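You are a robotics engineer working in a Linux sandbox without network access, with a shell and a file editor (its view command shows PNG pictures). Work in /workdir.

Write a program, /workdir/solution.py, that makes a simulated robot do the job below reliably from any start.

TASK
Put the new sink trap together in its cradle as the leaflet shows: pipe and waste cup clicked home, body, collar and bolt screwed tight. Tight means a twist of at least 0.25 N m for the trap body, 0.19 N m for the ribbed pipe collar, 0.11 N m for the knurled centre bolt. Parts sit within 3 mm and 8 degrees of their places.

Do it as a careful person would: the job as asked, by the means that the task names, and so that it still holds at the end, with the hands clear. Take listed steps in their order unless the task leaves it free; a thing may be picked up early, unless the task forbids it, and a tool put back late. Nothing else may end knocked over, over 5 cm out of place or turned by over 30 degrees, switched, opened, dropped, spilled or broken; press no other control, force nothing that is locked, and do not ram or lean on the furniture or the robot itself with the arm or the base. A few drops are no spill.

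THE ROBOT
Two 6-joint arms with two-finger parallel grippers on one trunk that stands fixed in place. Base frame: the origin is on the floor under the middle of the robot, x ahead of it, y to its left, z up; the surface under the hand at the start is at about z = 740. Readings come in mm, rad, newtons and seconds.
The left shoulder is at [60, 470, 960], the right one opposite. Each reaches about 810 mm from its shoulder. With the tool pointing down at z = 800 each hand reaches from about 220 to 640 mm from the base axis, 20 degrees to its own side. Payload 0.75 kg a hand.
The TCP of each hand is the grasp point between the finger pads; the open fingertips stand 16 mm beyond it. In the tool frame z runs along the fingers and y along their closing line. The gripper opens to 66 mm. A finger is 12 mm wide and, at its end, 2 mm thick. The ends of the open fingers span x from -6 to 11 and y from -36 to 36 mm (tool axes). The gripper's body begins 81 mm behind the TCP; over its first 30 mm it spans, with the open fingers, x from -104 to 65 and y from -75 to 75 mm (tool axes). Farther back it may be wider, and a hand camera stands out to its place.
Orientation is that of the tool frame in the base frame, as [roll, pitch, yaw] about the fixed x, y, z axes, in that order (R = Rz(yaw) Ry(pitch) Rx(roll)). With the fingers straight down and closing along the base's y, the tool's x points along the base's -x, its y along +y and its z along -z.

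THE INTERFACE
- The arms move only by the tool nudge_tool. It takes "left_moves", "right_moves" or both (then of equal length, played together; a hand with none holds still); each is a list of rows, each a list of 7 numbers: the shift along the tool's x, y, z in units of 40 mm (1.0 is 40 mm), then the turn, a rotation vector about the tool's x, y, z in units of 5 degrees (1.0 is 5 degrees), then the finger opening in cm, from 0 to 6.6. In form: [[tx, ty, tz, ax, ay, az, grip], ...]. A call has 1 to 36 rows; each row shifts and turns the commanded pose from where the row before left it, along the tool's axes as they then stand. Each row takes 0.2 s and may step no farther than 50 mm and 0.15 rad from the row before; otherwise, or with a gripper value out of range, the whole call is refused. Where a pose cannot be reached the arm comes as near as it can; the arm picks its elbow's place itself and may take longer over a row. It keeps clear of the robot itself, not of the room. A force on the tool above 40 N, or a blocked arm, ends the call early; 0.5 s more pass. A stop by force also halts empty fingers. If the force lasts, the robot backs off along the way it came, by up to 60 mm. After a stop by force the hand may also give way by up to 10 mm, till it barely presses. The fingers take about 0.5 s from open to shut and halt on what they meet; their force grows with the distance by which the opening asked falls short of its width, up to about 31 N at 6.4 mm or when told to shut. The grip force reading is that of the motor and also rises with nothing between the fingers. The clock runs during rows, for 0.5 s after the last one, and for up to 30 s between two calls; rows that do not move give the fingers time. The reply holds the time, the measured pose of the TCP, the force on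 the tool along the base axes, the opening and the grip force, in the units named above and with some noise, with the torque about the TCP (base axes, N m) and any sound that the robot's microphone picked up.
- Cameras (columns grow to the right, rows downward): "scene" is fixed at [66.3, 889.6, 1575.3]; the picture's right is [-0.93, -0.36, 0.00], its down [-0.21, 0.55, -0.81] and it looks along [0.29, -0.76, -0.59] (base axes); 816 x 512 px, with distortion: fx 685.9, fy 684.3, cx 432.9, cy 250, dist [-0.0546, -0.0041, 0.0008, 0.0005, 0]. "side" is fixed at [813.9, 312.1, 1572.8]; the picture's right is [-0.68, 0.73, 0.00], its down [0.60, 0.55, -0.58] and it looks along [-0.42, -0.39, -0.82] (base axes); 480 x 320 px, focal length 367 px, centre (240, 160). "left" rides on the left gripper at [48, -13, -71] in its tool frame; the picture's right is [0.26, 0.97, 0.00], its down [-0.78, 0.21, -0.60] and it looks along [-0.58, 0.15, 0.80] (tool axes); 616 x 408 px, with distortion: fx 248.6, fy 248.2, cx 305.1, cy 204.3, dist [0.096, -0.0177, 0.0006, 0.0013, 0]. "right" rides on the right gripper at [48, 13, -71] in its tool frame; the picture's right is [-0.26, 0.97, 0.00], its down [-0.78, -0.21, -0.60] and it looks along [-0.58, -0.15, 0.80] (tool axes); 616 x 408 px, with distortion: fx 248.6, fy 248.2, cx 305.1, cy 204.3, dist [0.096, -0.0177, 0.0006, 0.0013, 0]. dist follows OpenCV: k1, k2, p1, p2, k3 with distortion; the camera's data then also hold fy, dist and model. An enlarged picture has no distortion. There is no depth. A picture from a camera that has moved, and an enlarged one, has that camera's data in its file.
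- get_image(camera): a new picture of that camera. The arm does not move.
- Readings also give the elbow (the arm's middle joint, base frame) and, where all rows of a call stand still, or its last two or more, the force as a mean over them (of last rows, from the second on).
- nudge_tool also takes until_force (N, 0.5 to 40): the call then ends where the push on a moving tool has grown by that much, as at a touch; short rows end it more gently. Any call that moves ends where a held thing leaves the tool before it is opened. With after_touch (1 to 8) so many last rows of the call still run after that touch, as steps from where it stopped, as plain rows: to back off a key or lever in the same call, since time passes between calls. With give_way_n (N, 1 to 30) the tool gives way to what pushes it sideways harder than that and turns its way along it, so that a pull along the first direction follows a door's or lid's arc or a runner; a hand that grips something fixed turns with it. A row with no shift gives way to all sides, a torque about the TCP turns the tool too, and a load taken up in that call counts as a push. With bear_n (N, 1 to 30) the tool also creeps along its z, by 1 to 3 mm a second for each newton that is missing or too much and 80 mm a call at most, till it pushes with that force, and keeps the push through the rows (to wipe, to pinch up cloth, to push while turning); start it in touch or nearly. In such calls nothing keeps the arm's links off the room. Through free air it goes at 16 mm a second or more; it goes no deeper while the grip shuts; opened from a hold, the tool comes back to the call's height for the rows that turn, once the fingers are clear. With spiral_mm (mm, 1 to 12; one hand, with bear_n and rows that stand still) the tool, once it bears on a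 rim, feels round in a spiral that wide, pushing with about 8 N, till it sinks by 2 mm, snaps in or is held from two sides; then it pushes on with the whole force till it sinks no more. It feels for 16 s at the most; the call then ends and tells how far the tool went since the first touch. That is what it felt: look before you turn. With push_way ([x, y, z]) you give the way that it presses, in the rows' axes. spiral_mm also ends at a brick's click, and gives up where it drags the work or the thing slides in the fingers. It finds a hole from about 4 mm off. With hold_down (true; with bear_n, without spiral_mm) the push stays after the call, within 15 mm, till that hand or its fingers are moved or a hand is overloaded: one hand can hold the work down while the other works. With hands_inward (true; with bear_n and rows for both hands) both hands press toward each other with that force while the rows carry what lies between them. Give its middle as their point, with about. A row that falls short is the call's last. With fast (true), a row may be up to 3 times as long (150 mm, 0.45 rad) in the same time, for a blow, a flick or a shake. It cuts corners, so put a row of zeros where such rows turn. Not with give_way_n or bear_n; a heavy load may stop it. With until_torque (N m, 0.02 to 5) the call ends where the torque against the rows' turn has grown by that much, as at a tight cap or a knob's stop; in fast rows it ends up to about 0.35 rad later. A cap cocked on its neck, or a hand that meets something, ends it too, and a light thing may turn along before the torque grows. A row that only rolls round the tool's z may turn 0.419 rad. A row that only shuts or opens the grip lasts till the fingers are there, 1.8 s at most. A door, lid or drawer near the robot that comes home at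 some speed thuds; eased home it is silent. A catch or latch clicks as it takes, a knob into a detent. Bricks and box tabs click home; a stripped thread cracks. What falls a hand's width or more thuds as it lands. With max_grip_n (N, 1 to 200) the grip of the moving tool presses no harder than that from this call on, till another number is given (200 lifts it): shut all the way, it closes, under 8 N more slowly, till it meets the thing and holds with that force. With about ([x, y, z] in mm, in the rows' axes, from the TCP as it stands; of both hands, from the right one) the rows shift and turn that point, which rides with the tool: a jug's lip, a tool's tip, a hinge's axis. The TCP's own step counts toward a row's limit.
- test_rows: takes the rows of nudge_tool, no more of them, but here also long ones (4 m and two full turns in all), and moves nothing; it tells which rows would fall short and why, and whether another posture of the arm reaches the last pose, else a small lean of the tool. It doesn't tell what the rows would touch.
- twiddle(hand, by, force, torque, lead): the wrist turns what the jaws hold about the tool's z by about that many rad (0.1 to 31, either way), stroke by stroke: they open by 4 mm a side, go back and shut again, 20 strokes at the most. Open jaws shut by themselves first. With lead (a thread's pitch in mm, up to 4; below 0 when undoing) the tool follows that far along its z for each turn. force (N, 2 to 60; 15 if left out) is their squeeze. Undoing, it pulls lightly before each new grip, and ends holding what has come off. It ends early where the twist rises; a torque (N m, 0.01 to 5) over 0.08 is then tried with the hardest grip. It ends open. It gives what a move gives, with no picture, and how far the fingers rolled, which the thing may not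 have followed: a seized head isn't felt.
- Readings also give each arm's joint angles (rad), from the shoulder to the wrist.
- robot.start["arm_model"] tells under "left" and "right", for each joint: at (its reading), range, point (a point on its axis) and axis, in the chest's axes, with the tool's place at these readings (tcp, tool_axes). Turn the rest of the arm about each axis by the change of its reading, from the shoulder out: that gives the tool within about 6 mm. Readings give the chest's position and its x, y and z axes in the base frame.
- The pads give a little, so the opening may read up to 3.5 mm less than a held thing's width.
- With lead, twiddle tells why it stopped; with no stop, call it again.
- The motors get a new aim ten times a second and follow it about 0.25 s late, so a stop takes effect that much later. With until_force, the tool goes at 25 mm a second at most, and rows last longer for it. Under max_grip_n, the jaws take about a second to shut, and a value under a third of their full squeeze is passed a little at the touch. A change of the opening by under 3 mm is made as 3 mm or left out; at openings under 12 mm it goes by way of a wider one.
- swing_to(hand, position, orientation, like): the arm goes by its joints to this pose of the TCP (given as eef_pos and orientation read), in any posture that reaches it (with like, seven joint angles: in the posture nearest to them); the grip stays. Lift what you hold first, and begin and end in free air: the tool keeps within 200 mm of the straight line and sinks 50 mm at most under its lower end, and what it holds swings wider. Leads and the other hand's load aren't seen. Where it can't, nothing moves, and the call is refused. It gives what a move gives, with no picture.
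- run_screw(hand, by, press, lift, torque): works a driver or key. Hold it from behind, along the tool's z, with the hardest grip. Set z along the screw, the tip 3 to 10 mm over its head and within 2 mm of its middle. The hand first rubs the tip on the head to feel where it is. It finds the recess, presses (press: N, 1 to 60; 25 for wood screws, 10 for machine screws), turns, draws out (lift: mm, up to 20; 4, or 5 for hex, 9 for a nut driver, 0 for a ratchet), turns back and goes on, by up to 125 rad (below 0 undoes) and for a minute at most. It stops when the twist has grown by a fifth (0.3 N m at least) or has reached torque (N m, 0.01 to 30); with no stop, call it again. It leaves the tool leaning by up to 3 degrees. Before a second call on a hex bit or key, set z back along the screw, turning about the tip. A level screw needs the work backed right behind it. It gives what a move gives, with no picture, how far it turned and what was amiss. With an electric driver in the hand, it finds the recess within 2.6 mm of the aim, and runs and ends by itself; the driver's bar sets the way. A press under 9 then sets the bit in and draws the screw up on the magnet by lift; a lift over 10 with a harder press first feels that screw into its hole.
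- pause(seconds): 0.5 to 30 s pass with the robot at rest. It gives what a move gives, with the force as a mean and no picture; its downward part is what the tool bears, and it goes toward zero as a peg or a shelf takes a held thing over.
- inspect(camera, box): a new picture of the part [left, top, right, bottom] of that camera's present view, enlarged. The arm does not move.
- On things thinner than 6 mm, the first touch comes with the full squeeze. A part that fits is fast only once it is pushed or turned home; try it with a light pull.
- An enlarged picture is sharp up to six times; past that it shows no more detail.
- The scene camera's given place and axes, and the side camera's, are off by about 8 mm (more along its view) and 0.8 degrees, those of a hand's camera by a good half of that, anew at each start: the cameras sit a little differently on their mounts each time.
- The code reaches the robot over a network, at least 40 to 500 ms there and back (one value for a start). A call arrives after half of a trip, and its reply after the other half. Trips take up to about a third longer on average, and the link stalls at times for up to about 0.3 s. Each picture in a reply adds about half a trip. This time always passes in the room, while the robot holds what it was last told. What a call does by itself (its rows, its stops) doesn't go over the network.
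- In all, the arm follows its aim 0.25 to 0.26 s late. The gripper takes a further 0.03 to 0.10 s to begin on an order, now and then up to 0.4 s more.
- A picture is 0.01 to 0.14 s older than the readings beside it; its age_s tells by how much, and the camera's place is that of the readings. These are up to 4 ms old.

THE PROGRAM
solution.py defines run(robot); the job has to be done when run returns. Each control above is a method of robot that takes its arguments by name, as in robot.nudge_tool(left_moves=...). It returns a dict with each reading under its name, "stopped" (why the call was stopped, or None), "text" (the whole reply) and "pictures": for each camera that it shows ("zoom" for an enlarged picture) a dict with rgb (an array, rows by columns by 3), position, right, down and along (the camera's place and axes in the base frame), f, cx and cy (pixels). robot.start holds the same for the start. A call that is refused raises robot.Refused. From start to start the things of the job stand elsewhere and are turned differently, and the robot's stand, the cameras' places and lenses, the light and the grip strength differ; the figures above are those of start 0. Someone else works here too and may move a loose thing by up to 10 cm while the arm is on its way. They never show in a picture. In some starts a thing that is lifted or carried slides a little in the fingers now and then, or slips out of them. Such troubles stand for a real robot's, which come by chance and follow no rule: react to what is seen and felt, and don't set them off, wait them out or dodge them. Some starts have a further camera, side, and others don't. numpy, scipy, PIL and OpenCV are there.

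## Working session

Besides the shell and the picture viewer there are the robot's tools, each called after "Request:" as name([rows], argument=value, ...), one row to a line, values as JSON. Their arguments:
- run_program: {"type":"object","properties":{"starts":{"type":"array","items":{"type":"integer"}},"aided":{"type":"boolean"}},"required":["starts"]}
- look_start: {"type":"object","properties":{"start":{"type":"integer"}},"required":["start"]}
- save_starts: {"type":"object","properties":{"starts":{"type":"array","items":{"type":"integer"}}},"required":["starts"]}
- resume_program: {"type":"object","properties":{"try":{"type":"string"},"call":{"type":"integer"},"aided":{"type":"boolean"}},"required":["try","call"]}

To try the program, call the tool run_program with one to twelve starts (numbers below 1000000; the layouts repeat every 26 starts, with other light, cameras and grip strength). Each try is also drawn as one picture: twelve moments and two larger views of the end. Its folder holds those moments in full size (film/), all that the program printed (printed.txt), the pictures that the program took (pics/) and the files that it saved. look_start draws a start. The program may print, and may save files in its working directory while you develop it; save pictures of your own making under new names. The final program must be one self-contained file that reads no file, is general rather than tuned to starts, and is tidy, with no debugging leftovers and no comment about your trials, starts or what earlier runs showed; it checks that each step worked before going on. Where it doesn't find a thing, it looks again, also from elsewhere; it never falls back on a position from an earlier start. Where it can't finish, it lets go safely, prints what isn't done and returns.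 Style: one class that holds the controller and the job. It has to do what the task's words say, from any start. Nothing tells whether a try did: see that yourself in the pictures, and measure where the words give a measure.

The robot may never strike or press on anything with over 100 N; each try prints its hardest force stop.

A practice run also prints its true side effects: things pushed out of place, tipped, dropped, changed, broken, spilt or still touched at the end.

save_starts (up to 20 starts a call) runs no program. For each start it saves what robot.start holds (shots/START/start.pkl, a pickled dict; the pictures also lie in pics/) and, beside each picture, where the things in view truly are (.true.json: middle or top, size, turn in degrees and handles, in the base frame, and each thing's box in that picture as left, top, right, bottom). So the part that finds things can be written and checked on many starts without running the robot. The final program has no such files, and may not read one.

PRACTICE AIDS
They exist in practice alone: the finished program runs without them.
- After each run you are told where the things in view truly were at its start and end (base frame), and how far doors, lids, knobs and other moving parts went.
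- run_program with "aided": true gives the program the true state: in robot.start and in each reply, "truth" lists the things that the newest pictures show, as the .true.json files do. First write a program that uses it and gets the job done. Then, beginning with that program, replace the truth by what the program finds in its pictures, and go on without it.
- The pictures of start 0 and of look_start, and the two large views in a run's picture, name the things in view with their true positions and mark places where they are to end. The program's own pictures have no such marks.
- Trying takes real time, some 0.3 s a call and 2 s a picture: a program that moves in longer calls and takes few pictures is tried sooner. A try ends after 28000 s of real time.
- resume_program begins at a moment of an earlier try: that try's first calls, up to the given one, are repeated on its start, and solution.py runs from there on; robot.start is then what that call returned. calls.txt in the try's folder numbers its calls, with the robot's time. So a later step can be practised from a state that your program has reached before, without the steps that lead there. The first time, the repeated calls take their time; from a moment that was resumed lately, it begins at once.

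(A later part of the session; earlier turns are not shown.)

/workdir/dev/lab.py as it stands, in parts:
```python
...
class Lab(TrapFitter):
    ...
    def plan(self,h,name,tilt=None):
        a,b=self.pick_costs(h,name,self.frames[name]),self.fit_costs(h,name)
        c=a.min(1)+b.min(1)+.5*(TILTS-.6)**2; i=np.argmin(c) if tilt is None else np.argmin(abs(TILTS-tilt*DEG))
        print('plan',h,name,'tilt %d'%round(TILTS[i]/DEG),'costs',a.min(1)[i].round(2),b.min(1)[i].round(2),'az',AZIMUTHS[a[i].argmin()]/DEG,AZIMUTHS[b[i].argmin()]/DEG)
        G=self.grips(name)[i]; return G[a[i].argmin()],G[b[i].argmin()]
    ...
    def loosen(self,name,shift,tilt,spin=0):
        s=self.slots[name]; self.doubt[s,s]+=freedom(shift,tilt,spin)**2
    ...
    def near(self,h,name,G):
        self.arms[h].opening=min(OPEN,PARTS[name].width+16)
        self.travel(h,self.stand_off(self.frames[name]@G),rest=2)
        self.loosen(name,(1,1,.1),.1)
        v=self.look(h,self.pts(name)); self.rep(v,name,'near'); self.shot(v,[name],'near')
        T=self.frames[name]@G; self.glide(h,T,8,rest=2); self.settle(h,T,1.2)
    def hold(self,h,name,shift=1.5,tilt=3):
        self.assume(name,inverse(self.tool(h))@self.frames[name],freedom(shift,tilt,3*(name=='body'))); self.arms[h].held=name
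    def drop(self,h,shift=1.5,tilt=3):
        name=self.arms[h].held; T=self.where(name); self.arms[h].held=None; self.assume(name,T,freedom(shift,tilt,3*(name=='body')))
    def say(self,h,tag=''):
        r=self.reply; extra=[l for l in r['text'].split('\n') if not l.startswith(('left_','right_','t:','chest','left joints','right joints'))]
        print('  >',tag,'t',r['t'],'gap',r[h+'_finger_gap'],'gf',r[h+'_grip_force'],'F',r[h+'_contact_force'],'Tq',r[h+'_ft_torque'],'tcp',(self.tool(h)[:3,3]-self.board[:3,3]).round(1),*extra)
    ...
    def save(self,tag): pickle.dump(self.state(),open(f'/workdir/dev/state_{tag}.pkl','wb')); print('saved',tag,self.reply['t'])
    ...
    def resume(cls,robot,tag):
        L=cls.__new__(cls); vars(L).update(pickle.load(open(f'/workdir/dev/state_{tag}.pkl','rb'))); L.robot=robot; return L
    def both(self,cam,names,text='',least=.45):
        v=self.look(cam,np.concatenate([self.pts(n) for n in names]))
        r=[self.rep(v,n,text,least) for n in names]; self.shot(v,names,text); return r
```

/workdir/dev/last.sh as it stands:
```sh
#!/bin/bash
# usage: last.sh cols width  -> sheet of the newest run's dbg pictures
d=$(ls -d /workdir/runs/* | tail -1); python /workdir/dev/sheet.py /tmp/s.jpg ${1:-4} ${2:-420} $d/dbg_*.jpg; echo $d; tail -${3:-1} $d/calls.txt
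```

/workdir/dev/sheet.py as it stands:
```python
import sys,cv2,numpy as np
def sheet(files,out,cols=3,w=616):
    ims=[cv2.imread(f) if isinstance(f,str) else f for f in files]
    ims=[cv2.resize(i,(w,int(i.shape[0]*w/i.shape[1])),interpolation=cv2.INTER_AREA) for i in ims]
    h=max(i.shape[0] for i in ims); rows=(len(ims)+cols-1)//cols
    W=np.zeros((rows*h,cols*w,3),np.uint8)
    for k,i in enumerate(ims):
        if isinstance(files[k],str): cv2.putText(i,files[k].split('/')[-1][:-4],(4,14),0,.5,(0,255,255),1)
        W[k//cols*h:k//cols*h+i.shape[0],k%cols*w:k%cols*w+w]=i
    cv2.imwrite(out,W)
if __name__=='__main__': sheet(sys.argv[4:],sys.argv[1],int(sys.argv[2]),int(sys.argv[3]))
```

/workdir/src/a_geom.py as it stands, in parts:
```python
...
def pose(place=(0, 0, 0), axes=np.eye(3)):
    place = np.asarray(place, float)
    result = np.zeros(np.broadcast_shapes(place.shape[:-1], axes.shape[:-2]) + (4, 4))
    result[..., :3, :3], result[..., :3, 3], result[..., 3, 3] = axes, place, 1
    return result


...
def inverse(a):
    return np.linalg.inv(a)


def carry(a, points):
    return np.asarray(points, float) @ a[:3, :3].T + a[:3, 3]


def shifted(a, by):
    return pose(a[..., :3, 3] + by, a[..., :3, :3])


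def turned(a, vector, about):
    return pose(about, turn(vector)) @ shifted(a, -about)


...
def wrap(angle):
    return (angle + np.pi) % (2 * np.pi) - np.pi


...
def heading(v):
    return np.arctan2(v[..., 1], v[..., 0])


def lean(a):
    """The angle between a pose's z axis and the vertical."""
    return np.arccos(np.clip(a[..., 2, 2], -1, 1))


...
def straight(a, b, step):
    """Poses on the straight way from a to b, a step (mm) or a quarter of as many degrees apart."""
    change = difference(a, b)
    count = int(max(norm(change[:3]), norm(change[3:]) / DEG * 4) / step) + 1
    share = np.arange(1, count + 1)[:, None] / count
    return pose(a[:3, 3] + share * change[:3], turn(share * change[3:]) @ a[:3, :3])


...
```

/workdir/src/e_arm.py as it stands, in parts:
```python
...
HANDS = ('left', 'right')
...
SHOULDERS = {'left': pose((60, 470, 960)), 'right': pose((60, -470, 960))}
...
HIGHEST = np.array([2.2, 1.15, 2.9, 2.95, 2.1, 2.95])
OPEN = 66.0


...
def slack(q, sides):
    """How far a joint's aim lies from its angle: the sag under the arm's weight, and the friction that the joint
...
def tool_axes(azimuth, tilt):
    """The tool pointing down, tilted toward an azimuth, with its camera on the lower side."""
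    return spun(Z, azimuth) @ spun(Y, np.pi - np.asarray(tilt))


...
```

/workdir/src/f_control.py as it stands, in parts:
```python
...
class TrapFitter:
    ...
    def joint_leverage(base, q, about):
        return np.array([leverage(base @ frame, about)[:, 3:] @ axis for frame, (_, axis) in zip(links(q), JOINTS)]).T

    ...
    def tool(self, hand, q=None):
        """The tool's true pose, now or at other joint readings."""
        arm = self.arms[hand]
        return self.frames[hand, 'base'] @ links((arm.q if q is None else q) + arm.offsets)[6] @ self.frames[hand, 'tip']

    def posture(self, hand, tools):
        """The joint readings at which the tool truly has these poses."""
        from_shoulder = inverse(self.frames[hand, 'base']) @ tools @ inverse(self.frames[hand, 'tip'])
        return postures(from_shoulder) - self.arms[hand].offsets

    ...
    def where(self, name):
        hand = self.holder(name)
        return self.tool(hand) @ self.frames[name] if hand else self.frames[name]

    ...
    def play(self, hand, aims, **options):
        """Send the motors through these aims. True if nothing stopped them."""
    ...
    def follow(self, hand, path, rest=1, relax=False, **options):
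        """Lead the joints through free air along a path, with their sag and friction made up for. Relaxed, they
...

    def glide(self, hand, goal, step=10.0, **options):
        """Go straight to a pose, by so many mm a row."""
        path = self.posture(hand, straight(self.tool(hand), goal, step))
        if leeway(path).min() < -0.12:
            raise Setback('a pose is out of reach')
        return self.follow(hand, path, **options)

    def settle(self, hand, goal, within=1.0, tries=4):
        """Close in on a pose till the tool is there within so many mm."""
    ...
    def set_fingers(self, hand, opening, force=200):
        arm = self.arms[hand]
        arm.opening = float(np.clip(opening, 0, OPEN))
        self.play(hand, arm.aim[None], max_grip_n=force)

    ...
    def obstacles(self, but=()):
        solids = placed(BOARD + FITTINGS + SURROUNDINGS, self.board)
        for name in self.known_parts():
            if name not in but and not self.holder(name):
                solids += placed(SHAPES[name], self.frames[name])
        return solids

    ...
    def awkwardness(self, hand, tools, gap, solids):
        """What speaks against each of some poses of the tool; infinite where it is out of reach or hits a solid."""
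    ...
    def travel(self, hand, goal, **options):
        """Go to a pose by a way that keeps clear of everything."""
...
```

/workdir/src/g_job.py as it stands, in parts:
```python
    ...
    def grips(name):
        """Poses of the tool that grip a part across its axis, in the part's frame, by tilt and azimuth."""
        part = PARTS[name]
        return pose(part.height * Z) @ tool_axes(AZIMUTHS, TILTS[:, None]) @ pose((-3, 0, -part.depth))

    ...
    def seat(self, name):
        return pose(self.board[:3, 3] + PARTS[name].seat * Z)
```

Request:
resume_program(try="015_start0", call=34)

```text
start 0: the program ran to its end; ended at 72 s after 20 calls; force stops 0; side effects: none; picture: runs/016_start0/film.png
truly, at the start (base frame, mm): red bowl seal middle [400.0, 135.0, 761.0], turned -90.0 degrees; blue pipe washer middle [535.0, 155.0, 762.0], turned -90.0 degrees; black waste gasket middle [395.0, -180.0, 761.0], turned -90.0 degrees; waste flange middle [432.0, -384.0, 752.0], turned 83.0 degrees; domed stopper middle [621.0, -272.0, 761.0], turned 25.0 degrees; trap body middle [351.0, 257.0, 790.0], turned 91.0 degrees; tail pipe middle [581.0, 76.0, 797.0], turned -137.0 degrees; ribbed pipe collar middle [489.0, -90.0, 761.0], turned -108.0 degrees; waste cup middle [511.0, 87.0, 773.0], turned -76.0 degrees; knurled centre bolt middle [635.0, 23.0, 770.0], turned -77.0 degrees; trap bowl middle [525.0, -5.0, 778.0], turned -90.0 degrees; teal trap board middle [480.0, -5.0, 755.0], turned -90.0 degrees
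truly, at the end (base frame, mm): red bowl seal middle [524.0, -6.0, 792.0], turned -136.0 degrees; blue pipe washer middle [535.0, 155.0, 762.0], turned -90.0 degrees; black waste gasket middle [395.0, -180.0, 761.0], turned -90.0 degrees; waste flange middle [432.0, -384.0, 752.0], turned 83.0 degrees; domed stopper middle [621.0, -272.0, 761.0], turned 25.0 degrees; trap body middle [351.0, 256.0, 790.0], turned 91.0 degrees; tail pipe middle [581.0, 76.0, 797.0], turned -137.0 degrees; ribbed pipe collar middle [489.0, -90.0, 761.0], turned -108.0 degrees; waste cup middle [511.0, 87.0, 773.0], turned -76.0 degrees; knurled centre bolt middle [635.0, 23.0, 770.0], turned -77.0 degrees; trap bowl middle [524.0, -5.0, 778.0], turned -91.0 degrees; teal trap board middle [480.0, -5.0, 755.0], turned -90.0 degrees; leaflet middle [762.0, -7.0, 873.0], turned -91.0 degrees
  see seal  right 0.85 n142 st4.3 at [-0.9 -1.6 39.9] tilt [-0.2 -0.1] 
40.0 300.0 29.33766552637534 1.258243375890669
  see bowl  left 0.82 n290 st6.2 at [-0.  -0.5  0.3] tilt [-0.1 -0. ] 
  see seal  left 0.68 n57 st5.9 at [-0.7 -1.5 40.2] tilt [-0.1 -0.2] 
  >  t 58.3 gap 52.5 gf 0.1 F [5.1, -4.3, -1.2] Tq [0.01, 0.0, -0.03] tcp [-1.6  3.8 80.1]
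  > up 10 tip 51.3 t 60.1 gap 52.5 gf 0.1 F [-2.4, 1.8, 1.8] Tq [0.02, 0.05, -0.03] tcp [-4.1  3.5 68.8]
  > up 4 tip 49.7 t 61.5 gap 52.5 gf 0.1 F [-4.2, 3.4, 1.2] Tq [0.08, 0.05, -0.03] tcp [-0.7  1.8 67.1]
  > up 1 tip 45.7 t 62.8 gap 52.5 gf 0.0 F [0.9, -0.3, 1.9] Tq [0.04, 0.09, -0.06] tcp [-1.6  3.  63. ]
  > up -2 tip 44.9 t 64.0 gap 52.5 gf 0.1 F [-5.1, 4.6, 2.1] Tq [-0.07, -0.05, 0.06] tcp [-1.2  2.6 62.3]
  > press 3 tip 44.8 t 65.2 gap 52.5 gf 0.2 F [-3.0, 3.7, 4.6] Tq [0.06, 0.02, -0.02] tcp [-1.   2.5 62.2]
  > press 6 tip 44.5 t 66.4 gap 52.5 gf 0.7 F [-4.0, 5.1, 5.8] Tq [0.08, 0.03, -0.04] tcp [-0.6  1.9 61.9]
  > press 9 tip 44.4 t 67.5 gap 52.5 gf 0.0 F [-8.1, 9.3, 10.2] Tq [0.11, 0.13, -0.04] tcp [ 0.4  1.3 61.8]
  > press 12 tip 44.5 t 68.7 gap 52.5 gf 0.1 F [-8.4, 10.1, 11.5] Tq [0.06, 0.03, 0.0] tcp [ 1.   0.4 61.9]
  see bowl  right 0.47 n175 st13.2 at [-0.  -0.6  0.3] tilt [-0.1  0. ] 
  see bowl  right 0.67 n310 st29.7 at [-0.1 -0.6  0.3] tilt [-0.1  0. ] 
  see seal  right 0.85 n142 st0.9 at [-0.4 -0.6 39.8] tilt [-0.2 -0.3] 
  see bowl  left 0.80 n273 st3.5 at [-0.  -0.5  0.3] tilt [-0.1  0. ] 
  see seal  left 0.73 n44 st4.1 at [-0.6 -1.1 40.2] tilt [-0.1 -0.2] 
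saved seal4 71.2
```

```bash
/workdir/dev/last.sh 5 380 1
```

```text
/workdir/runs/016_start0
54 71.6 s inspect
```

View /tmp/s.jpg

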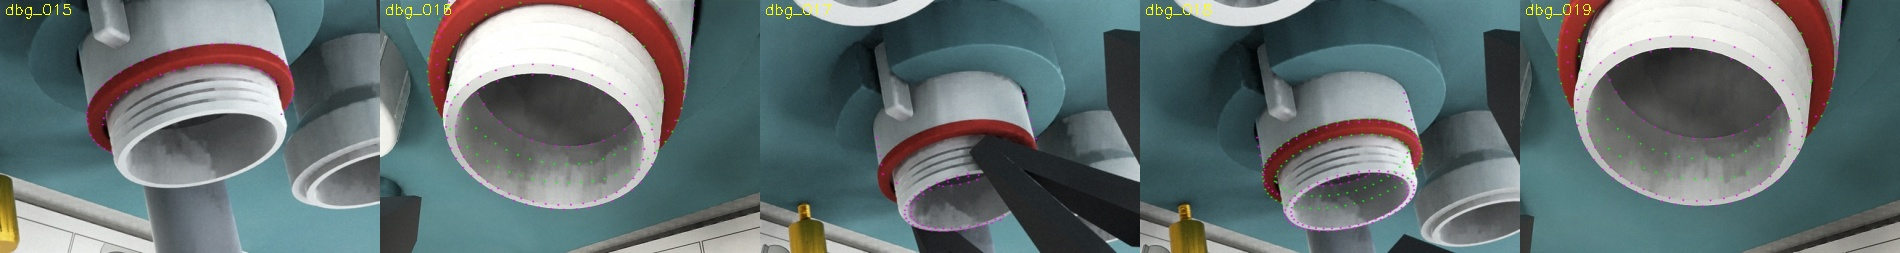

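```bash
cd /workdir; cat > dev/t_k.py <<'E'
from lab import *
L=Lab.resume(None,'seal4'); h='left'
T=pose(L.frames['bowl'][:3,3]+44.5*Z)@tool_axes(300*DEG,40*DEG)@pose((-8,0,-16))
q=L.posture(h,T); print(q)
J=L.joint_leverage(L.frames[h,'base'],q,carry(T,(8,0,16)))[:3]/1000
K=np.array([43,265,227,10.4,37,10.4])
C=J@np.diag(1/K)@J.T*1000; print(C); print(np.linalg.solve(C,[1.6,-1.9,11.6]-np.array([0,0,0.])), np.linalg.solve(C,[2.2,-2.2,11.6]))
E
cd dev; python t_k.py; grep -n "friction\|kp" -r /workdir/dev/*.py | head -5
```

```text
[-0.72  0.92  1.09 -0.44  0.56  0.67]
[[ 6.69  5.2   0.99]
 [ 5.2   6.25 -1.14]
 [ 0.99 -1.14  2.87]]
[-5.28  5.56  8.07] [-4.34  4.6   7.37]
```

```bash
cd /workdir; cat > solution.py <<'E'
import sys; sys.path.insert(0,'/workdir/dev')
from lab import *
def run(robot):
    L=Lab.resume(robot,'seal4'); h='left'; arm=L.arms[h]
    L.glide(h,shifted(L.tool(h),25*Z)); T=L.tool(h); q0=arm.q.copy(); a=arm.aim.copy()
    d=np.array([.4,.4,-.4,.5,.5,.5])/1000
    a=a+d*60; L.play(h,np.array([a,a,a]))
    for mode in 'ABC':
        out=[]
        for k in range(14):
            a=a+d*(1 if mode!='C' else 12)*(1 if mode!='C' or k<7 else -1)
            w=np.array([0,0,0,0,0,.06])
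            L.play(h,np.array([a-w,a,a] if mode=='B' else [a,a,a]))
            out.append((a-arm.q)*1000)
        print(mode); print(np.array(out).T.round(1))
E
```

```text
(no output)
```

Request:
resume_program(try="016_start0", call=54)

```text
start 0: the program ran to its end; ended at 124 s after 44 calls; force stops 0; side effects: none; picture: runs/017_start0/film.png
truly, at the start (base frame, mm): red bowl seal middle [400.0, 135.0, 761.0], turned -90.0 degrees; blue pipe washer middle [535.0, 155.0, 762.0], turned -90.0 degrees; black waste gasket middle [395.0, -180.0, 761.0], turned -90.0 degrees; waste flange middle [432.0, -384.0, 752.0], turned 83.0 degrees; domed stopper middle [621.0, -272.0, 761.0], turned 25.0 degrees; trap body middle [351.0, 257.0, 790.0], turned 91.0 degrees; tail pipe middle [581.0, 76.0, 797.0], turned -137.0 degrees; ribbed pipe collar middle [489.0, -90.0, 761.0], turned -108.0 degrees; waste cup middle [511.0, 87.0, 773.0], turned -76.0 degrees; knurled centre bolt middle [635.0, 23.0, 770.0], turned -77.0 degrees; trap bowl middle [525.0, -5.0, 778.0], turned -90.0 degrees; teal trap board middle [480.0, -5.0, 755.0], turned -90.0 degrees
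truly, at the end (base frame, mm): red bowl seal middle [524.0, -6.0, 792.0], turned -136.0 degrees; blue pipe washer middle [535.0, 155.0, 762.0], turned -90.0 degrees; black waste gasket middle [395.0, -180.0, 761.0], turned -90.0 degrees; waste flange middle [432.0, -384.0, 752.0], turned 83.0 degrees; domed stopper middle [621.0, -272.0, 761.0], turned 25.0 degrees; trap body middle [351.0, 256.0, 790.0], turned 91.0 degrees; tail pipe middle [581.0, 76.0, 797.0], turned -137.0 degrees; ribbed pipe collar middle [489.0, -90.0, 761.0], turned -108.0 degrees; waste cup middle [511.0, 87.0, 773.0], turned -76.0 degrees; knurled centre bolt middle [635.0, 23.0, 770.0], turned -77.0 degrees; trap bowl middle [524.0, -5.0, 778.0], turned -91.0 degrees; teal trap board middle [480.0, -5.0, 755.0], turned -90.0 degrees; leaflet middle [762.0, -7.0, 873.0], turned -91.0 degrees
A
[[  2.1   0.4   0.6   0.1   0.4   0.8  -0.6  -0.3  -0.8  -0.5  -0.1  -0.5  -0.8  -0.5]
 [-30.1 -29.3 -28.9 -27.7 -26.8 -26.  -25.7 -25.5 -25.2 -24.6 -24.1 -23.7 -23.3 -23.5]
 [-14.2 -14.1 -13.7 -14.1 -14.6 -15.  -14.9 -13.6 -13.  -13.3 -13.7 -13.7 -13.5  -7.4]
 [ -4.   -3.2  -2.7  -2.1  -1.6  -1.1   1.5  -1.6   0.3   0.9   1.4   3.    4.1  -0.2]
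 [  5.3   6.2   6.4   6.8   7.7   8.    8.8   2.2   1.9   2.5   2.9   3.6   4.7  -4. ]
 [  6.    2.4   2.9   0.7   1.1   1.7  -3.6  -3.6  -6.1  -5.4  -4.9  -5.1  -6.2  -5.8]]
B
[[ -0.7  -0.3  -0.9  -0.5  -0.4  -0.1  -0.9  -1.4  -0.8  -0.6  -1.4  -1.   -1.   -1.7]
 [-23.1 -22.7 -22.2 -22.6 -22.1 -21.8 -22.3 -21.5 -21.1 -21.5 -20.7 -19.7 -20.4 -20.2]
 [ -7.7  -4.3  -4.3  -2.7  -2.2  -1.4   5.7   4.4   3.5   4.3   3.2   1.5   5.    4.5]
 [ -4.9  -3.7  -3.   -0.4  -1.5  -1.3  -1.    1.4   0.2  -4.5   1.2  -1.3  -0.9  -5.3]
 [ -3.3  -4.1  -3.8  -5.5  -6.7  -4.9  -4.7  -7.4  -6.5  -7.2  -7.5  -5.7 -11.7 -11.3]
 [  6.8   6.2   9.8   1.2  -1.1   2.4   4.8   0.5   4.    6.1  -1.9   2.2   9.9   5.2]]
C
[[ -0.1  -1.9  -0.1  -2.   -0.3  -0.3   0.3  -4.5  -4.2  -7.4  -6.6  -5.   -4.3  -6.9]
 [-16.2 -12.7 -11.4 -11.1  -9.9 -10.4 -10.2 -15.5 -20.9 -24.4 -29.  -32.9 -37.4 -41.9]
 [  1.4   0.5  -1.1  -0.6  -5.2  -4.6  -6.6  -0.4   5.1   7.3   7.3   6.8   6.4   8.3]
 [ -1.1   2.4  -1.4   4.6  -0.5   4.5   1.4  -1.2  -3.4   0.6  -0.   -4.6  -5.9   1.2]
 [ -5.1  -7.6  -5.3  -9.2  -3.9  -4.5  -2.1  -9.  -12.6 -11.4  -9.5  -9.4  -6.8 -11.1]
 [  5.4  -2.9   0.5   2.4   5.2  -2.8   0.9  -4.7   1.3  -5.7 -11.7  -3.1   2.   -3.9]]
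```

```bash
cd /workdir; python - <<'E'
p='src/e_arm.py'; s=open(p).read()
s=s.replace("OPEN = 66.0\n","STIFFNESS = np.array([43, 265, 227, 10.4, 37, 10.4])  # N m / rad\nOPEN = 66.0\n")
open(p,'w').write(s)
p='src/f_control.py'; s=open(p).read()
s=s.replace('''    def glide(self, hand''','''    def bear(self, hand, tools, presses, **options):
        """Lead the tool through poses while it presses straight down with so many newtons at each."""
        arm, aims, last = self.arms[hand], [], self.arms[hand].q
        for q, press in zip(self.posture(hand, tools), presses + np.zeros(len(tools))):
            grip = carry(self.tool(hand, q), (3, 0, 8))
            lever = self.joint_leverage(self.frames[hand, 'base'], q + arm.offsets, grip)[2] / 1000
            arm.sides, last = np.clip(arm.sides + (q - last) / 0.002, -1, 1), q
            aims.append(q + slack(q, arm.sides) - press * lever / STIFFNESS)
        return self.play(hand, np.array(aims), **options)

    def glide(self, hand''')
open(p,'w').write(s)
p='dev/lab.py'; s=open(p).read()
s+='''    def pick(self,h,name,G,force=200):
        self.near(h,name,G); self.set_fingers(h,0,force); self.hold(h,name); self.say(h,'shut')
        self.glide(h,shifted(self.tool(h),30*Z)); self.both(h,[name],'lift')
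    def goal(self,h,at,az):
        F=self.frames[self.arms[h].held]; T=at@inverse(F)
        return turned(T,wrap(az-heading(T[:3,2]))*at[:3,2],at[:3,3])
    def arc(self,h,name,at,tilt=None,gap=None):
        G=at@self.grips(name); G=turned(G,-heading(at[:3,0])*Z,at[:3,3])
        c=self.awkwardness(h,G,gap or min(66,PARTS[name].width+14),self.obstacles([name]))
        k=np.argsort(wrap(AZIMUTHS-heading(at[:3,3]-SHOULDERS[h][:3,3])))
        for i in range(len(TILTS)):
            ok=np.isfinite(c[i,k])
            if ok.any(): print('   tilt %2d'%round(TILTS[i]/DEG),''.join('.' if not np.isfinite(x) else str(min(9,int(x*2))) for x in c[i,k]),'from az %.0f'%(wrap(AZIMUTHS[k[0]])/DEG))
'''
open(p,'w').write(s)
E
cat > dev/t.py <<'E'
from lab import *
L=Lab.resume(None,'seal4')
for n in ('body','collar','bolt'):
  for h in HANDS: print(n,h); L.arc(h,n,L.seat(n))
L.plan('left','body')
E
cd dev; python t.py
```

```text
body left
   tilt 25 ......................54445..................... from az 135
   tilt 30 ....................421111123................... from az 135
   tilt 35 ...................31100000112.................. from az 135
   tilt 40 ..................3110000000013................. from az 135
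   tilt 45 ..................21000000000126................ from az 135
   tilt 50 .................411000121100114................ from az 135
   tilt 55 .................3110012.3100113................ from az 135
   tilt 60 .................3110013.3110113................ from az 135
   tilt 65 .................3111112.2111113................ from az 135
body right
   tilt 20 .......................555...................... from az -135
   tilt 25 ....................321111123................... from az -135
   tilt 30 ..................5210000000124................. from az -135
   tilt 35 ..................21000000000125................ from az -135
   tilt 40 .................310000000000013................ from az -135
   tilt 45 .................210000111000012................ from az -135
   tilt 50 ................62100012321000125............... from az -135
   tilt 55 ................5210012...2100114............... from az -135
   tilt 60 ................42100124.42100124............... from az -135
   tilt 65 ................42110113.31101124............... from az -135
collar left
   tilt 25 .......................4445..................... from az 135
   tilt 30 ....................421111123................... from az 135
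   tilt 35 ...................31000000012.................. from az 135
   tilt 40 ..................3100000000013................. from az 135
   tilt 45 ..................21000000000126................ from az 135
   tilt 50 .................411000111000014................ from az 135
   tilt 55 .................3110012.2100113................ from az 135
   tilt 60 .................3110013.3100112................ from az 135
   tilt 65 .................3110012.2100112................ from az 135
collar right
   tilt 25 ....................321111123................... from az -135
   tilt 30 ..................5210000000125................. from az -135
   tilt 35 ..................2100000000012................. from az -135
   tilt 40 .................310000000000013................ from az -135
   tilt 45 .................210000111000012................ from az -135
   tilt 50 ................62100012321000115............... from az -135
   tilt 55 ................4110002...2100114............... from az -135
   tilt 60 ................41100124..2100114............... from az -135
   tilt 65 ................42100113.31100114............... from az -135
bolt left
   tilt 35 ......................211123.................... from az 135
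   tilt 40 ....................200000001................... from az 135
   tilt 45 ...................20000000001.................. from az 135
   tilt 50 ..................3000000000002................. from az 135
   tilt 55 ..................1000000000001................. from az 135
   tilt 60 .................400000121000003................ from az 135
   tilt 65 .................2000012.2100002................ from az 135
bolt right
   tilt 30 ......................32223..................... from az -135
   tilt 35 ....................210000012................... from az -135
   tilt 40 ...................10000000001.................. from az -135
   tilt 45 ..................2000000000002................. from az -135
   tilt 50 .................400000000000003................ from az -135
   tilt 55 .................200000111000002................ from az -135
   tilt 60 .................100001232100001................ from az -135
   tilt 65 ................51000013..1000004............... from az -135
plan left body tilt 40 costs 0.76 0.26 az 165.0 315.0
```

```bash
cd /workdir; cat >> dev/lab.py <<'E'
    def lower(self,h,to,press,step=2,**o):
        T=self.tool(h); P=straight(T,to,step); P=np.concatenate([P,P[-1:],P[-1:],P[-1:],P[-1:]]); pr=np.r_[np.zeros(len(P)-4),press/3,press*2/3,press,press]
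        return self.bear(h,P,pr,**o)
    def swing_about(self,h,name,angle,press,pitch=3,step=6,**o):
        T=self.tool(h); at=self.where(name); n=int(abs(angle)/step)+1; a=np.r_[0,np.linspace(0,angle,n+1)[1:]]
        P=np.array([shifted(turned(T,x*DEG*Z,at[:3,3]),pitch*x/360*Z) for x in a])
        return self.bear(h,P,press,**o)
    def regrip(self,h,name,az,tilt,force=200):
        """open, swing back to az, shut"""
        arm=self.arms[h]; at=self.where(name); self.bear(h,self.tool(h)[None],0); self.drop(h,1,1.5)
        self.set_fingers(h,PARTS[name].width+14); T=self.tool(h)
        a0=heading(T[:3,2]); t0=np.pi-lean(T); n=int(abs(wrap(az-a0))/DEG/7)+1; p=PARTS[name]
        P=pose(at[:3,3]+p.height*Z)@tool_axes(a0+np.linspace(0,wrap(az-a0),n+1)[1:],np.linspace(t0,tilt,n+1)[1:])@pose((-3,0,-p.depth))
        arm.aim=arm.q+slack(arm.q,arm.sides); self.follow(h,self.posture(h,P),rest=2)
E
cat > solution.py <<'E'
import sys; sys.path.insert(0,'/workdir/dev')
from lab import *
def run(robot):
    L=Lab.resume(robot,'seal4'); h='left'; o='right'
    G,G2=L.plan(h,'body',40); L.pick(h,'body',G)
    at=lambda up: pose(L.frames['bowl'][:3,3]+up*Z); az=-7*DEG
    L.travel(h,L.goal(h,at(68),az),rest=2); L.loosen('bowl',.5,.3); L.loosen('body',1,3,3); L.both(h,['bowl','body']); L.both(o,['bowl','body'])
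    L.settle(h,L.goal(h,at(60),az),.8); L.say(h); L.save('body0')
    L.lower(h,L.goal(h,at(50),az),4); L.say(h,'down'); L.loosen('body',.5,1,1); L.loosen('bowl',.5,.3); L.both(o,['bowl','body'])
    L.save('body1')
    for k in range(3):
        L.swing_about(h,'body',-80,4,until_torque=.3); L.say(h,'stroke %d'%k); L.loosen('body',.5,1,2); L.both(o,['body'])
        L.regrip(h,'body',az,40*DEG); L.both(o,['body'],'free'); L.set_fingers(h,0); L.hold(h,'body',1,1)
    L.save('body2')
E
```

```text
(no output)
```

Request:
resume_program(try="016_start0", call=54)

```text
start 0: the program ran to its end; ended at 134 s after 36 calls; force stops 0; side effects: trap body is still touched; picture: runs/018_start0/film.png
truly, at the start (base frame, mm): red bowl seal middle [400.0, 135.0, 761.0], turned -90.0 degrees; blue pipe washer middle [535.0, 155.0, 762.0], turned -90.0 degrees; black waste gasket middle [395.0, -180.0, 761.0], turned -90.0 degrees; waste flange middle [432.0, -384.0, 752.0], turned 83.0 degrees; domed stopper middle [621.0, -272.0, 761.0], turned 25.0 degrees; trap body middle [351.0, 257.0, 790.0], turned 91.0 degrees; tail pipe middle [581.0, 76.0, 797.0], turned -137.0 degrees; ribbed pipe collar middle [489.0, -90.0, 761.0], turned -108.0 degrees; waste cup middle [511.0, 87.0, 773.0], turned -76.0 degrees; knurled centre bolt middle [635.0, 23.0, 770.0], turned -77.0 degrees; trap bowl middle [525.0, -5.0, 778.0], turned -90.0 degrees; teal trap board middle [480.0, -5.0, 755.0], turned -90.0 degrees
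truly, at the end (base frame, mm): red bowl seal middle [525.0, -4.0, 792.0], turned -136.0 degrees; blue pipe washer middle [535.0, 155.0, 762.0], turned -90.0 degrees; black waste gasket middle [395.0, -180.0, 761.0], turned -90.0 degrees; waste flange middle [432.0, -384.0, 752.0], turned 83.0 degrees; domed stopper middle [621.0, -272.0, 761.0], turned 25.0 degrees; trap body middle [534.0, -16.0, 841.0], turned -52.0 degrees; tail pipe middle [581.0, 76.0, 797.0], turned -137.0 degrees; ribbed pipe collar middle [489.0, -90.0, 761.0], turned -108.0 degrees; waste cup middle [511.0, 87.0, 773.0], turned -76.0 degrees; knurled centre bolt middle [635.0, 23.0, 770.0], turned -77.0 degrees; trap bowl middle [525.0, -4.0, 778.0], turned -92.0 degrees; teal trap board middle [480.0, -5.0, 755.0], turned -90.0 degrees; leaflet middle [762.0, -7.0, 873.0], turned -91.0 degrees
plan left body tilt 40 costs 0.76 0.26 az 165.0 315.0
  see body near left 0.48 n259 st11.1 at [-172.6  248.     0. ] tilt [-0.   0.1] yaw 91
  > shut t 81.7 gap 39.7 gf 30.9 F [-3.9, 0.5, 5.7] Tq [-0.14, 0.02, 0.0] tcp [-171.1  249.4   79.3]
  see body lift left 0.57 n284 st0.7 at [-172.   248.7   29.5] tilt [-0.1  0.2] yaw 92
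  see bowl  left 0.00 n0 st0.0 at [-0.1 -0.4  0.2] tilt [-0.1 -0.1] 
  see body  left 0.54 n284 st2.5 at [-1.7 -0.  66.9] tilt [2.1 0.4] yaw -171
  see bowl  right 0.70 n194 st2.5 at [-0.7 -0.5  0.1] tilt [-0.2 -0.1] 
  see body  right 0.68 n381 st6.3 at [-1.9  0.6 66.9] tilt [1.6 0.5] yaw -171
  >  t 96.8 gap 39.7 gf 30.9 F [-3.5, 4.3, -0.3] Tq [-0.08, -0.03, -0.07] tcp [ -2.8   0.2 139.1]
saved body0 96.8
  > down t 99.5 gap 39.7 gf 31.0 F [-1.8, 3.4, 10.7] Tq [0.03, -0.33, -0.02] tcp [ -1.8   1.1 132.8]
  see bowl  right 0.78 n44 st2.0 at [ 0.  -0.6  0.4] tilt [-0.2 -0. ] 
  see body  right 0.66 n371 st2.6 at [ 0.3  0.1 52.9] tilt [-0.1  0.1] yaw -172
saved body1 99.5
  > stroke 0 t 103.5 gap 39.7 gf 30.7 F [-4.2, 0.4, 4.0] Tq [-0.24, -0.09, 0.06] tcp [ -0.4   2.7 133.2]
  see body  right 0.61 n400 st10.3 at [-0.6  1.7 53. ] tilt [-1.1  0.9] yaw 105
  see body free right 0.56 n288 st5.5 at [-0.   0.2 52.2] tilt [0.1 0.3] yaw 106
  > stroke 1 t 114.3 gap 40.0 gf 30.8 F [-5.4, 0.3, 5.7] Tq [-0.25, 0.01, 0.1] tcp [ -0.4   2.4 133.3]
  see body  right 0.64 n389 st3.2 at [-0.6  0.9 52.3] tilt [-0.7  0.4] yaw 27
  see body free right 0.59 n268 st1.3 at [-0.2  0.2 52. ] tilt [ 0.1 -0. ] yaw 28
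  > stroke 2 t 126.1 gap 39.7 gf 30.6 F [-5.8, 0.6, 5.7] Tq [-0.26, -0.02, 0.1] tcp [ -1.4   1.8 131.9]
  see body  right 0.65 n499 st2.7 at [-0.9  1.1 51.6] tilt [-1.2  0. ] yaw -52
  see body free right 0.62 n382 st1.2 at [-0.1  0.6 50.9] tilt [ 0.1 -0.1] yaw -51
saved body2 133.5
```

```bash
/workdir/dev/last.sh 4 450 1
```

```text
/workdir/runs/018_start0
90 133.5 s nudge_tool
```

View /tmp/s.jpg

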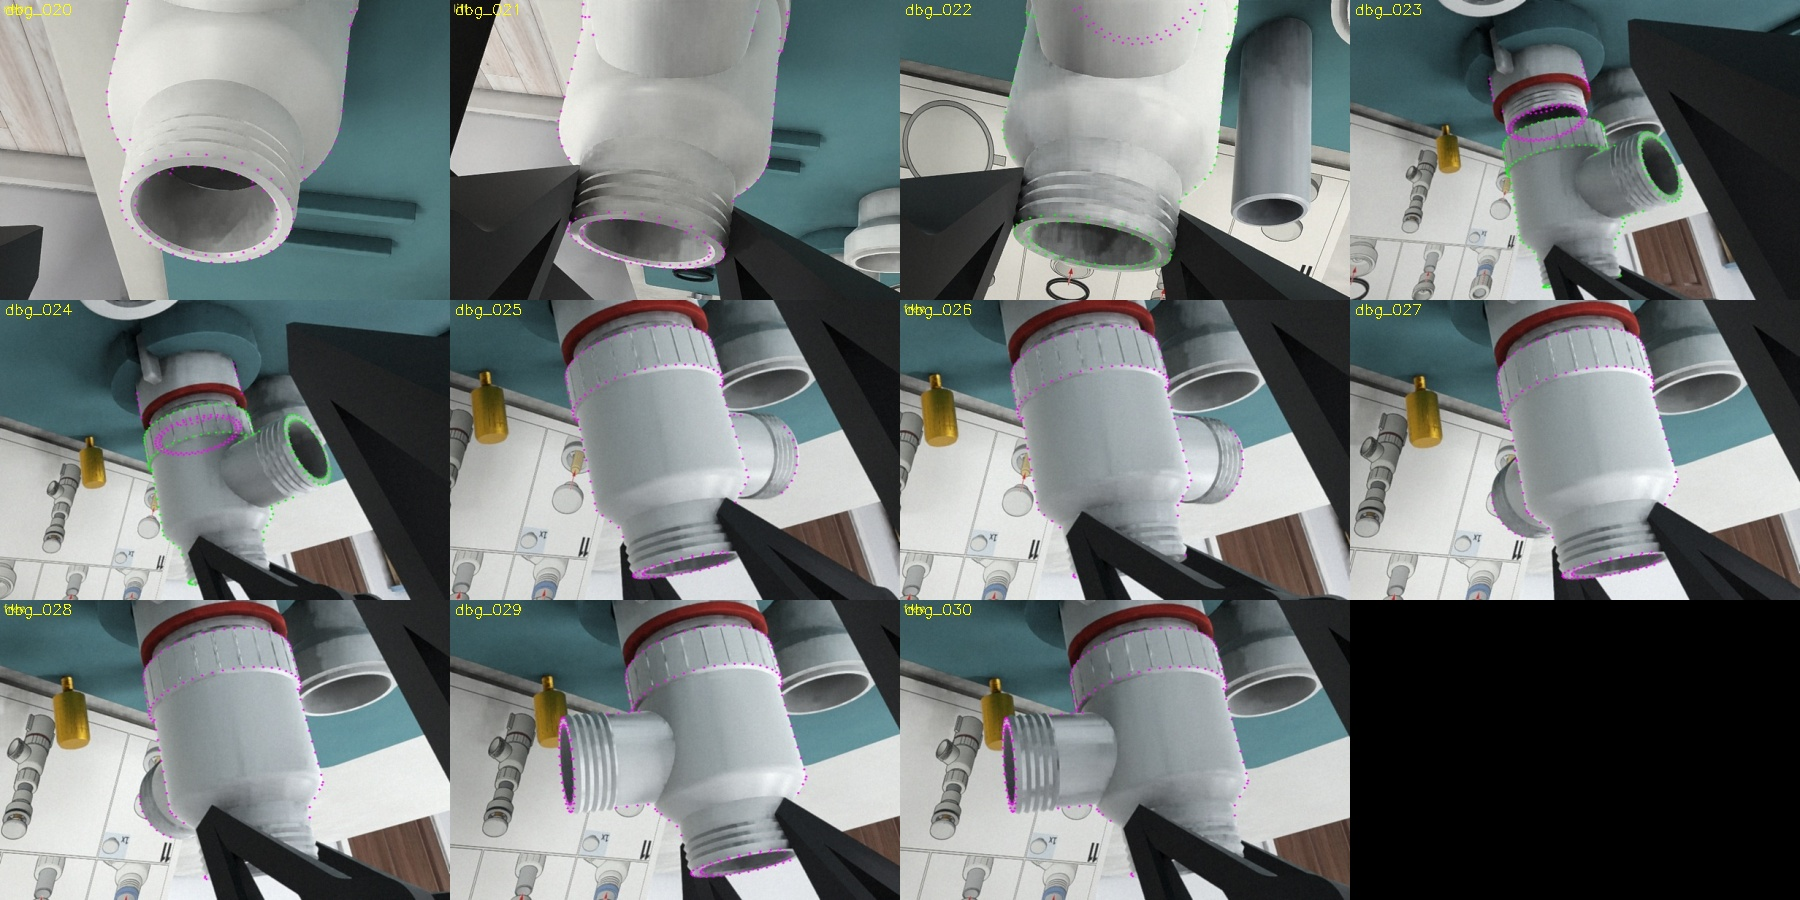

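```bash
cd /workdir; cat > solution.py <<'E'
import sys; sys.path.insert(0,'/workdir/dev')
from lab import *
def run(robot):
    L=Lab.resume(robot,'body2'); h='left'; o='right'; az=-7*DEG
    tq=[.3,.3,.5,.7,1,1.5]
    for k in range(22):
        a0=heading(L.tool(h)[:3,2])
        ok=L.swing_about(h,'body',-80,4,until_torque=tq[0]); 
        if not ok or len(tq)<6: L.say(h,'stroke %d tq %.1f'%(k,tq[0]))
        print(k,'turned %.0f'%(wrap(heading(L.tool(h)[:3,2])-a0)/DEG),'Tz',L.reply[h+'_ft_torque'][2],end=' ')
        if len(tq)<6 or not ok: tq.pop(0)
        L.regrip(h,'body',az,40*DEG); L.loosen('body',.3,.5,15); L.both(o,['body'],'free')
        if len(tq)==4: L.save('body3')
        if not tq: break
        L.set_fingers(h,0); L.hold(h,'body',1,1)
E
```

```text
(no output)
```

Request:
resume_program(try="018_start0", call=90)

```text
start 0: the program ran to its end; ended at 358 s after 125 calls; force stops 0; side effects: trap body is still touched; picture: runs/019_start0/film.png
truly, at the start (base frame, mm): red bowl seal middle [400.0, 135.0, 761.0], turned -90.0 degrees; blue pipe washer middle [535.0, 155.0, 762.0], turned -90.0 degrees; black waste gasket middle [395.0, -180.0, 761.0], turned -90.0 degrees; waste flange middle [432.0, -384.0, 752.0], turned 83.0 degrees; domed stopper middle [621.0, -272.0, 761.0], turned 25.0 degrees; trap body middle [351.0, 257.0, 790.0], turned 91.0 degrees; tail pipe middle [581.0, 76.0, 797.0], turned -137.0 degrees; ribbed pipe collar middle [489.0, -90.0, 761.0], turned -108.0 degrees; waste cup middle [511.0, 87.0, 773.0], turned -76.0 degrees; knurled centre bolt middle [635.0, 23.0, 770.0], turned -77.0 degrees; trap bowl middle [525.0, -5.0, 778.0], turned -90.0 degrees; teal trap board middle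 [480.0, -5.0, 755.0], turned -90.0 degrees
truly, at the end (base frame, mm): red bowl seal middle [482.0, 2.0, 805.0], turned -139.0 degrees; blue pipe washer middle [504.0, 167.0, 762.0], turned -89.0 degrees; black waste gasket middle [368.0, -169.0, 761.0], turned -89.0 degrees; waste flange middle [432.0, -382.0, 747.0], turned 84.0 degrees; domed stopper middle [595.0, -259.0, 761.0], turned 25.0 degrees; trap body middle [453.0, -3.0, 837.0], turned 171.0 degrees; tail pipe middle [551.0, 89.0, 797.0], turned -137.0 degrees; ribbed pipe collar middle [461.0, -78.0, 761.0], turned -108.0 degrees; waste cup middle [481.0, 99.0, 773.0], turned -76.0 degrees; knurled centre bolt middle [644.0, 25.0, 749.0], turned -106.0 degrees; trap bowl middle [488.0, 4.0, 792.0], turned -91.0 degrees; teal trap board middle [451.0, 7.0, 755.0], turned -89.0 degrees; leaflet middle [762.0, -7.0, 873.0], turned -91.0 degrees
.5 46.9] tilt [-0.3 -0.2] yaw -167
6 turned -79 Tz 0.1   see body free right 0.64 n299 st6.8 at [ 1.3  1.  46.5] tilt [-0.2 -0.1] yaw 113
7 turned -79 Tz 0.09   see body free right 0.64 n269 st3.9 at [ 1.   0.6 46. ] tilt [-0.2 -0.3] yaw 36
8 turned -79 Tz 0.08   see body free right 0.67 n264 st2.3 at [ 0.4  1.3 45.4] tilt [0.1 0.1] yaw -43
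9 turned -79 Tz 0.09   see body free right 0.71 n378 st2.0 at [ 0.   1.5 44.7] tilt [-0.3 -0.4] yaw -123
10 turned -79 Tz 0.74   see body free right 0.63 n282 st4.6 at [ 1.7  2.2 43.9] tilt [-0.3 -0.5] yaw 178
11 turned -79 Tz 0.56   see body free right 0.31 n217 st0.8 at [ 3.7  6.9 44.4] tilt [-0.9 -1.4] yaw 99
12 turned -79 Tz 0.2   see body free right 0.48 n278 st20.5 at [-1.6  1.6 45.6] tilt [-0.3  0.1] yaw 16
13 turned -79 Tz 0.08   see body free right 0.24 n319 st5.1 at [ 0.7  2.9 45.7] tilt [-1.  -0.9] yaw -65
14 turned -80 Tz 0.16   see body free right 0.11 n342 st6.1 at [-4.3 -4.8 50.7] tilt [-1.8  0.5] yaw -146
  > stroke 15 tq 0.3 t 301.9 gap 0.0 gf 24.1 F [2.3, -2.7, 1.0] Tq [0.02, 0.08, -0.01] tcp [ -2.7  -4.9 139.4] stopped in row 10 (left hand): the held thing left the tool; the commanded pose is now the measured one
15 turned -45 Tz -0.01   see body free right 0.10 n356 st0.5 at [-0.  -6.5 59.7] tilt [-2.4  1.3] yaw 168
  > stroke 16 tq 0.3 t 311.4 gap 0.0 gf 22.7 F [-2.8, 2.6, 2.6] Tq [0.03, -0.06, 0.02] tcp [  6.2  -5.7 130.4]
16 turned -78 Tz 0.02   see body free right 0.03 n300 st0.1 at [ 7.5 -3.1 58.7] tilt [-1.3  1.9] yaw 88
saved body3 316.8
  > stroke 17 tq 0.5 t 321.0 gap 0.0 gf 24.4 F [-0.4, 0.0, 0.4] Tq [-0.04, 0.0, -0.01] tcp [ -8.9   0.2 128.2] stopped in row 7 (left hand): the held thing left the tool; the commanded pose is now the measured one
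17 turned -32 Tz -0.01   see body free right 0.07 n233 st2.4 at [  4.8 -11.7  70.3] tilt [-0.4  3.5] yaw 57
  > stroke 18 tq 0.7 t 330.1 gap 0.0 gf 23.0 F [-4.8, 3.2, 0.7] Tq [-0.01, -0.09, 0.02] tcp [  5.4  -0.6 127.3]
18 turned -79 Tz 0.02   see body free right 0.10 n328 st2.1 at [12.  -1.5 57.5] tilt [ 2.  -1.5] yaw -23
  > stroke 19 tq 1.0 t 340.2 gap 0.0 gf 23.7 F [-7.0, 5.0, 0.9] Tq [-0.01, -0.09, 0.03] tcp [ 11.8  16.1 115. ]
19 turned -79 Tz 0.03   see body free right 0.13 n330 st2.6 at [17.5  8.8 43. ] tilt [-2.4 -5.1] yaw -103
  > stroke 20 tq 1.5 t 351.0 gap 0.0 gf 23.7 F [-6.6, 4.5, 0.3] Tq [-0.05, -0.06, 0.04] tcp [ 14.7  23.  105.9]
20 turned -79 Tz 0.04   see body free right 0.05 n307 st0.2 at [20.  20.2 30.4] tilt [-6.4 -1.4] yaw 176
```

```bash
cd /workdir; head -12 runs/019_start0/printed.txt; sed -n '145,160p' runs/019_start0/calls.txt; cat > solution.py <<'E'
import sys; sys.path.insert(0,'/workdir/dev')
from lab import *
def run(robot):
    L=Lab.resume(robot,'body2'); h='left'; o='right'; az=-7*DEG
    for k in range(10):
        L.swing_about(h,'body',-80,4)
        L.regrip(h,'body',az,40*DEG); L.loosen('body',.3,.5,15); 
        if k%3==0: L.both(o,['body'],'free')
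        L.set_fingers(h,0); L.hold(h,'body',1,1)
    L.save('body3')
    T0=L.tool(h); at=L.where('body'); a0=heading(T0[:3,2])
    for a in [20,30,35,40,44,48,52,56,60,64,68,72,76,80]:
        P=shifted(turned(T0,-a*DEG*Z,at[:3,3]),-3*a/360*Z)
        L.bear(h,np.concatenate([straight(L.tool(h),P,20),P[None]]) if a<=30 else np.array([P,P]),4)
        L.say(h,'cmd %d got %.1f'%(a,-wrap(heading(L.tool(h)[:3,2])-a0)/DEG))
        if a>=40: L.loosen('body',.3,.5,3); L.both(o,['body'])
E
```

```text
0 turned -79 Tz 0.12   see body free right 0.70 n351 st1.9 at [-0.1  0.9 50.4] tilt [-0.4 -0.3] yaw -131
1 turned -79 Tz 0.08   see body free right 0.52 n262 st7.4 at [ 0.9  0.9 49.5] tilt [-0.1 -0.5] yaw 153
2 turned -79 Tz 0.04   see body free right 0.61 n245 st2.0 at [ 0.   0.7 49.2] tilt [-0.1  0.2] yaw 72
3 turned -79 Tz 0.09   see body free right 0.68 n278 st4.9 at [ 0.1  1.1 48.6] tilt [ 0. -0.] yaw -5
4 turned -79 Tz 0.08   see body free right 0.71 n352 st5.8 at [ 0.9  1.1 47.7] tilt [-0.1 -0.4] yaw -86
5 turned -79 Tz 0.1   see body free right 0.70 n346 st5.3 at [ 0.3  1.5 46.9] tilt [-0.3 -0.2] yaw -167
6 turned -79 Tz 0.1   see body free right 0.64 n299 st6.8 at [ 1.3  1.  46.5] tilt [-0.2 -0.1] yaw 113
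7 turned -79 Tz 0.09   see body free right 0.64 n269 st3.9 at [ 1.   0.6 46. ] tilt [-0.2 -0.3] yaw 36
8 turned -79 Tz 0.08   see body free right 0.67 n264 st2.3 at [ 0.4  1.3 45.4] tilt [0.1 0.1] yaw -43
9 turned -79 Tz 0.09   see body free right 0.71 n378 st2.0 at [ 0.   1.5 44.7] tilt [-0.3 -0.4] yaw -123
10 turned -79 Tz 0.74   see body free right 0.63 n282 st4.6 at [ 1.7  2.2 43.9] tilt [-0.3 -0.5] yaw 178
11 turned -79 Tz 0.56   see body free right 0.31 n217 st0.8 at [ 3.7  6.9 44.4] tilt [-0.9 -1.4] yaw 99
145 238.1 s nudge_tool
146 238.9 s nudge_tool
147 239.9 s nudge_tool
148 243.5 s nudge_tool
149 243.6 s inspect
150 245.3 s nudge_tool
151 249.2 s nudge_tool
152 250.2 s nudge_tool
153 251.0 s nudge_tool
154 254.4 s nudge_tool
155 254.4 s inspect
156 256.1 s nudge_tool
157 260.1 s nudge_tool
158 260.9 s nudge_tool
159 261.9 s nudge_tool
160 265.2 s nudge_tool
```

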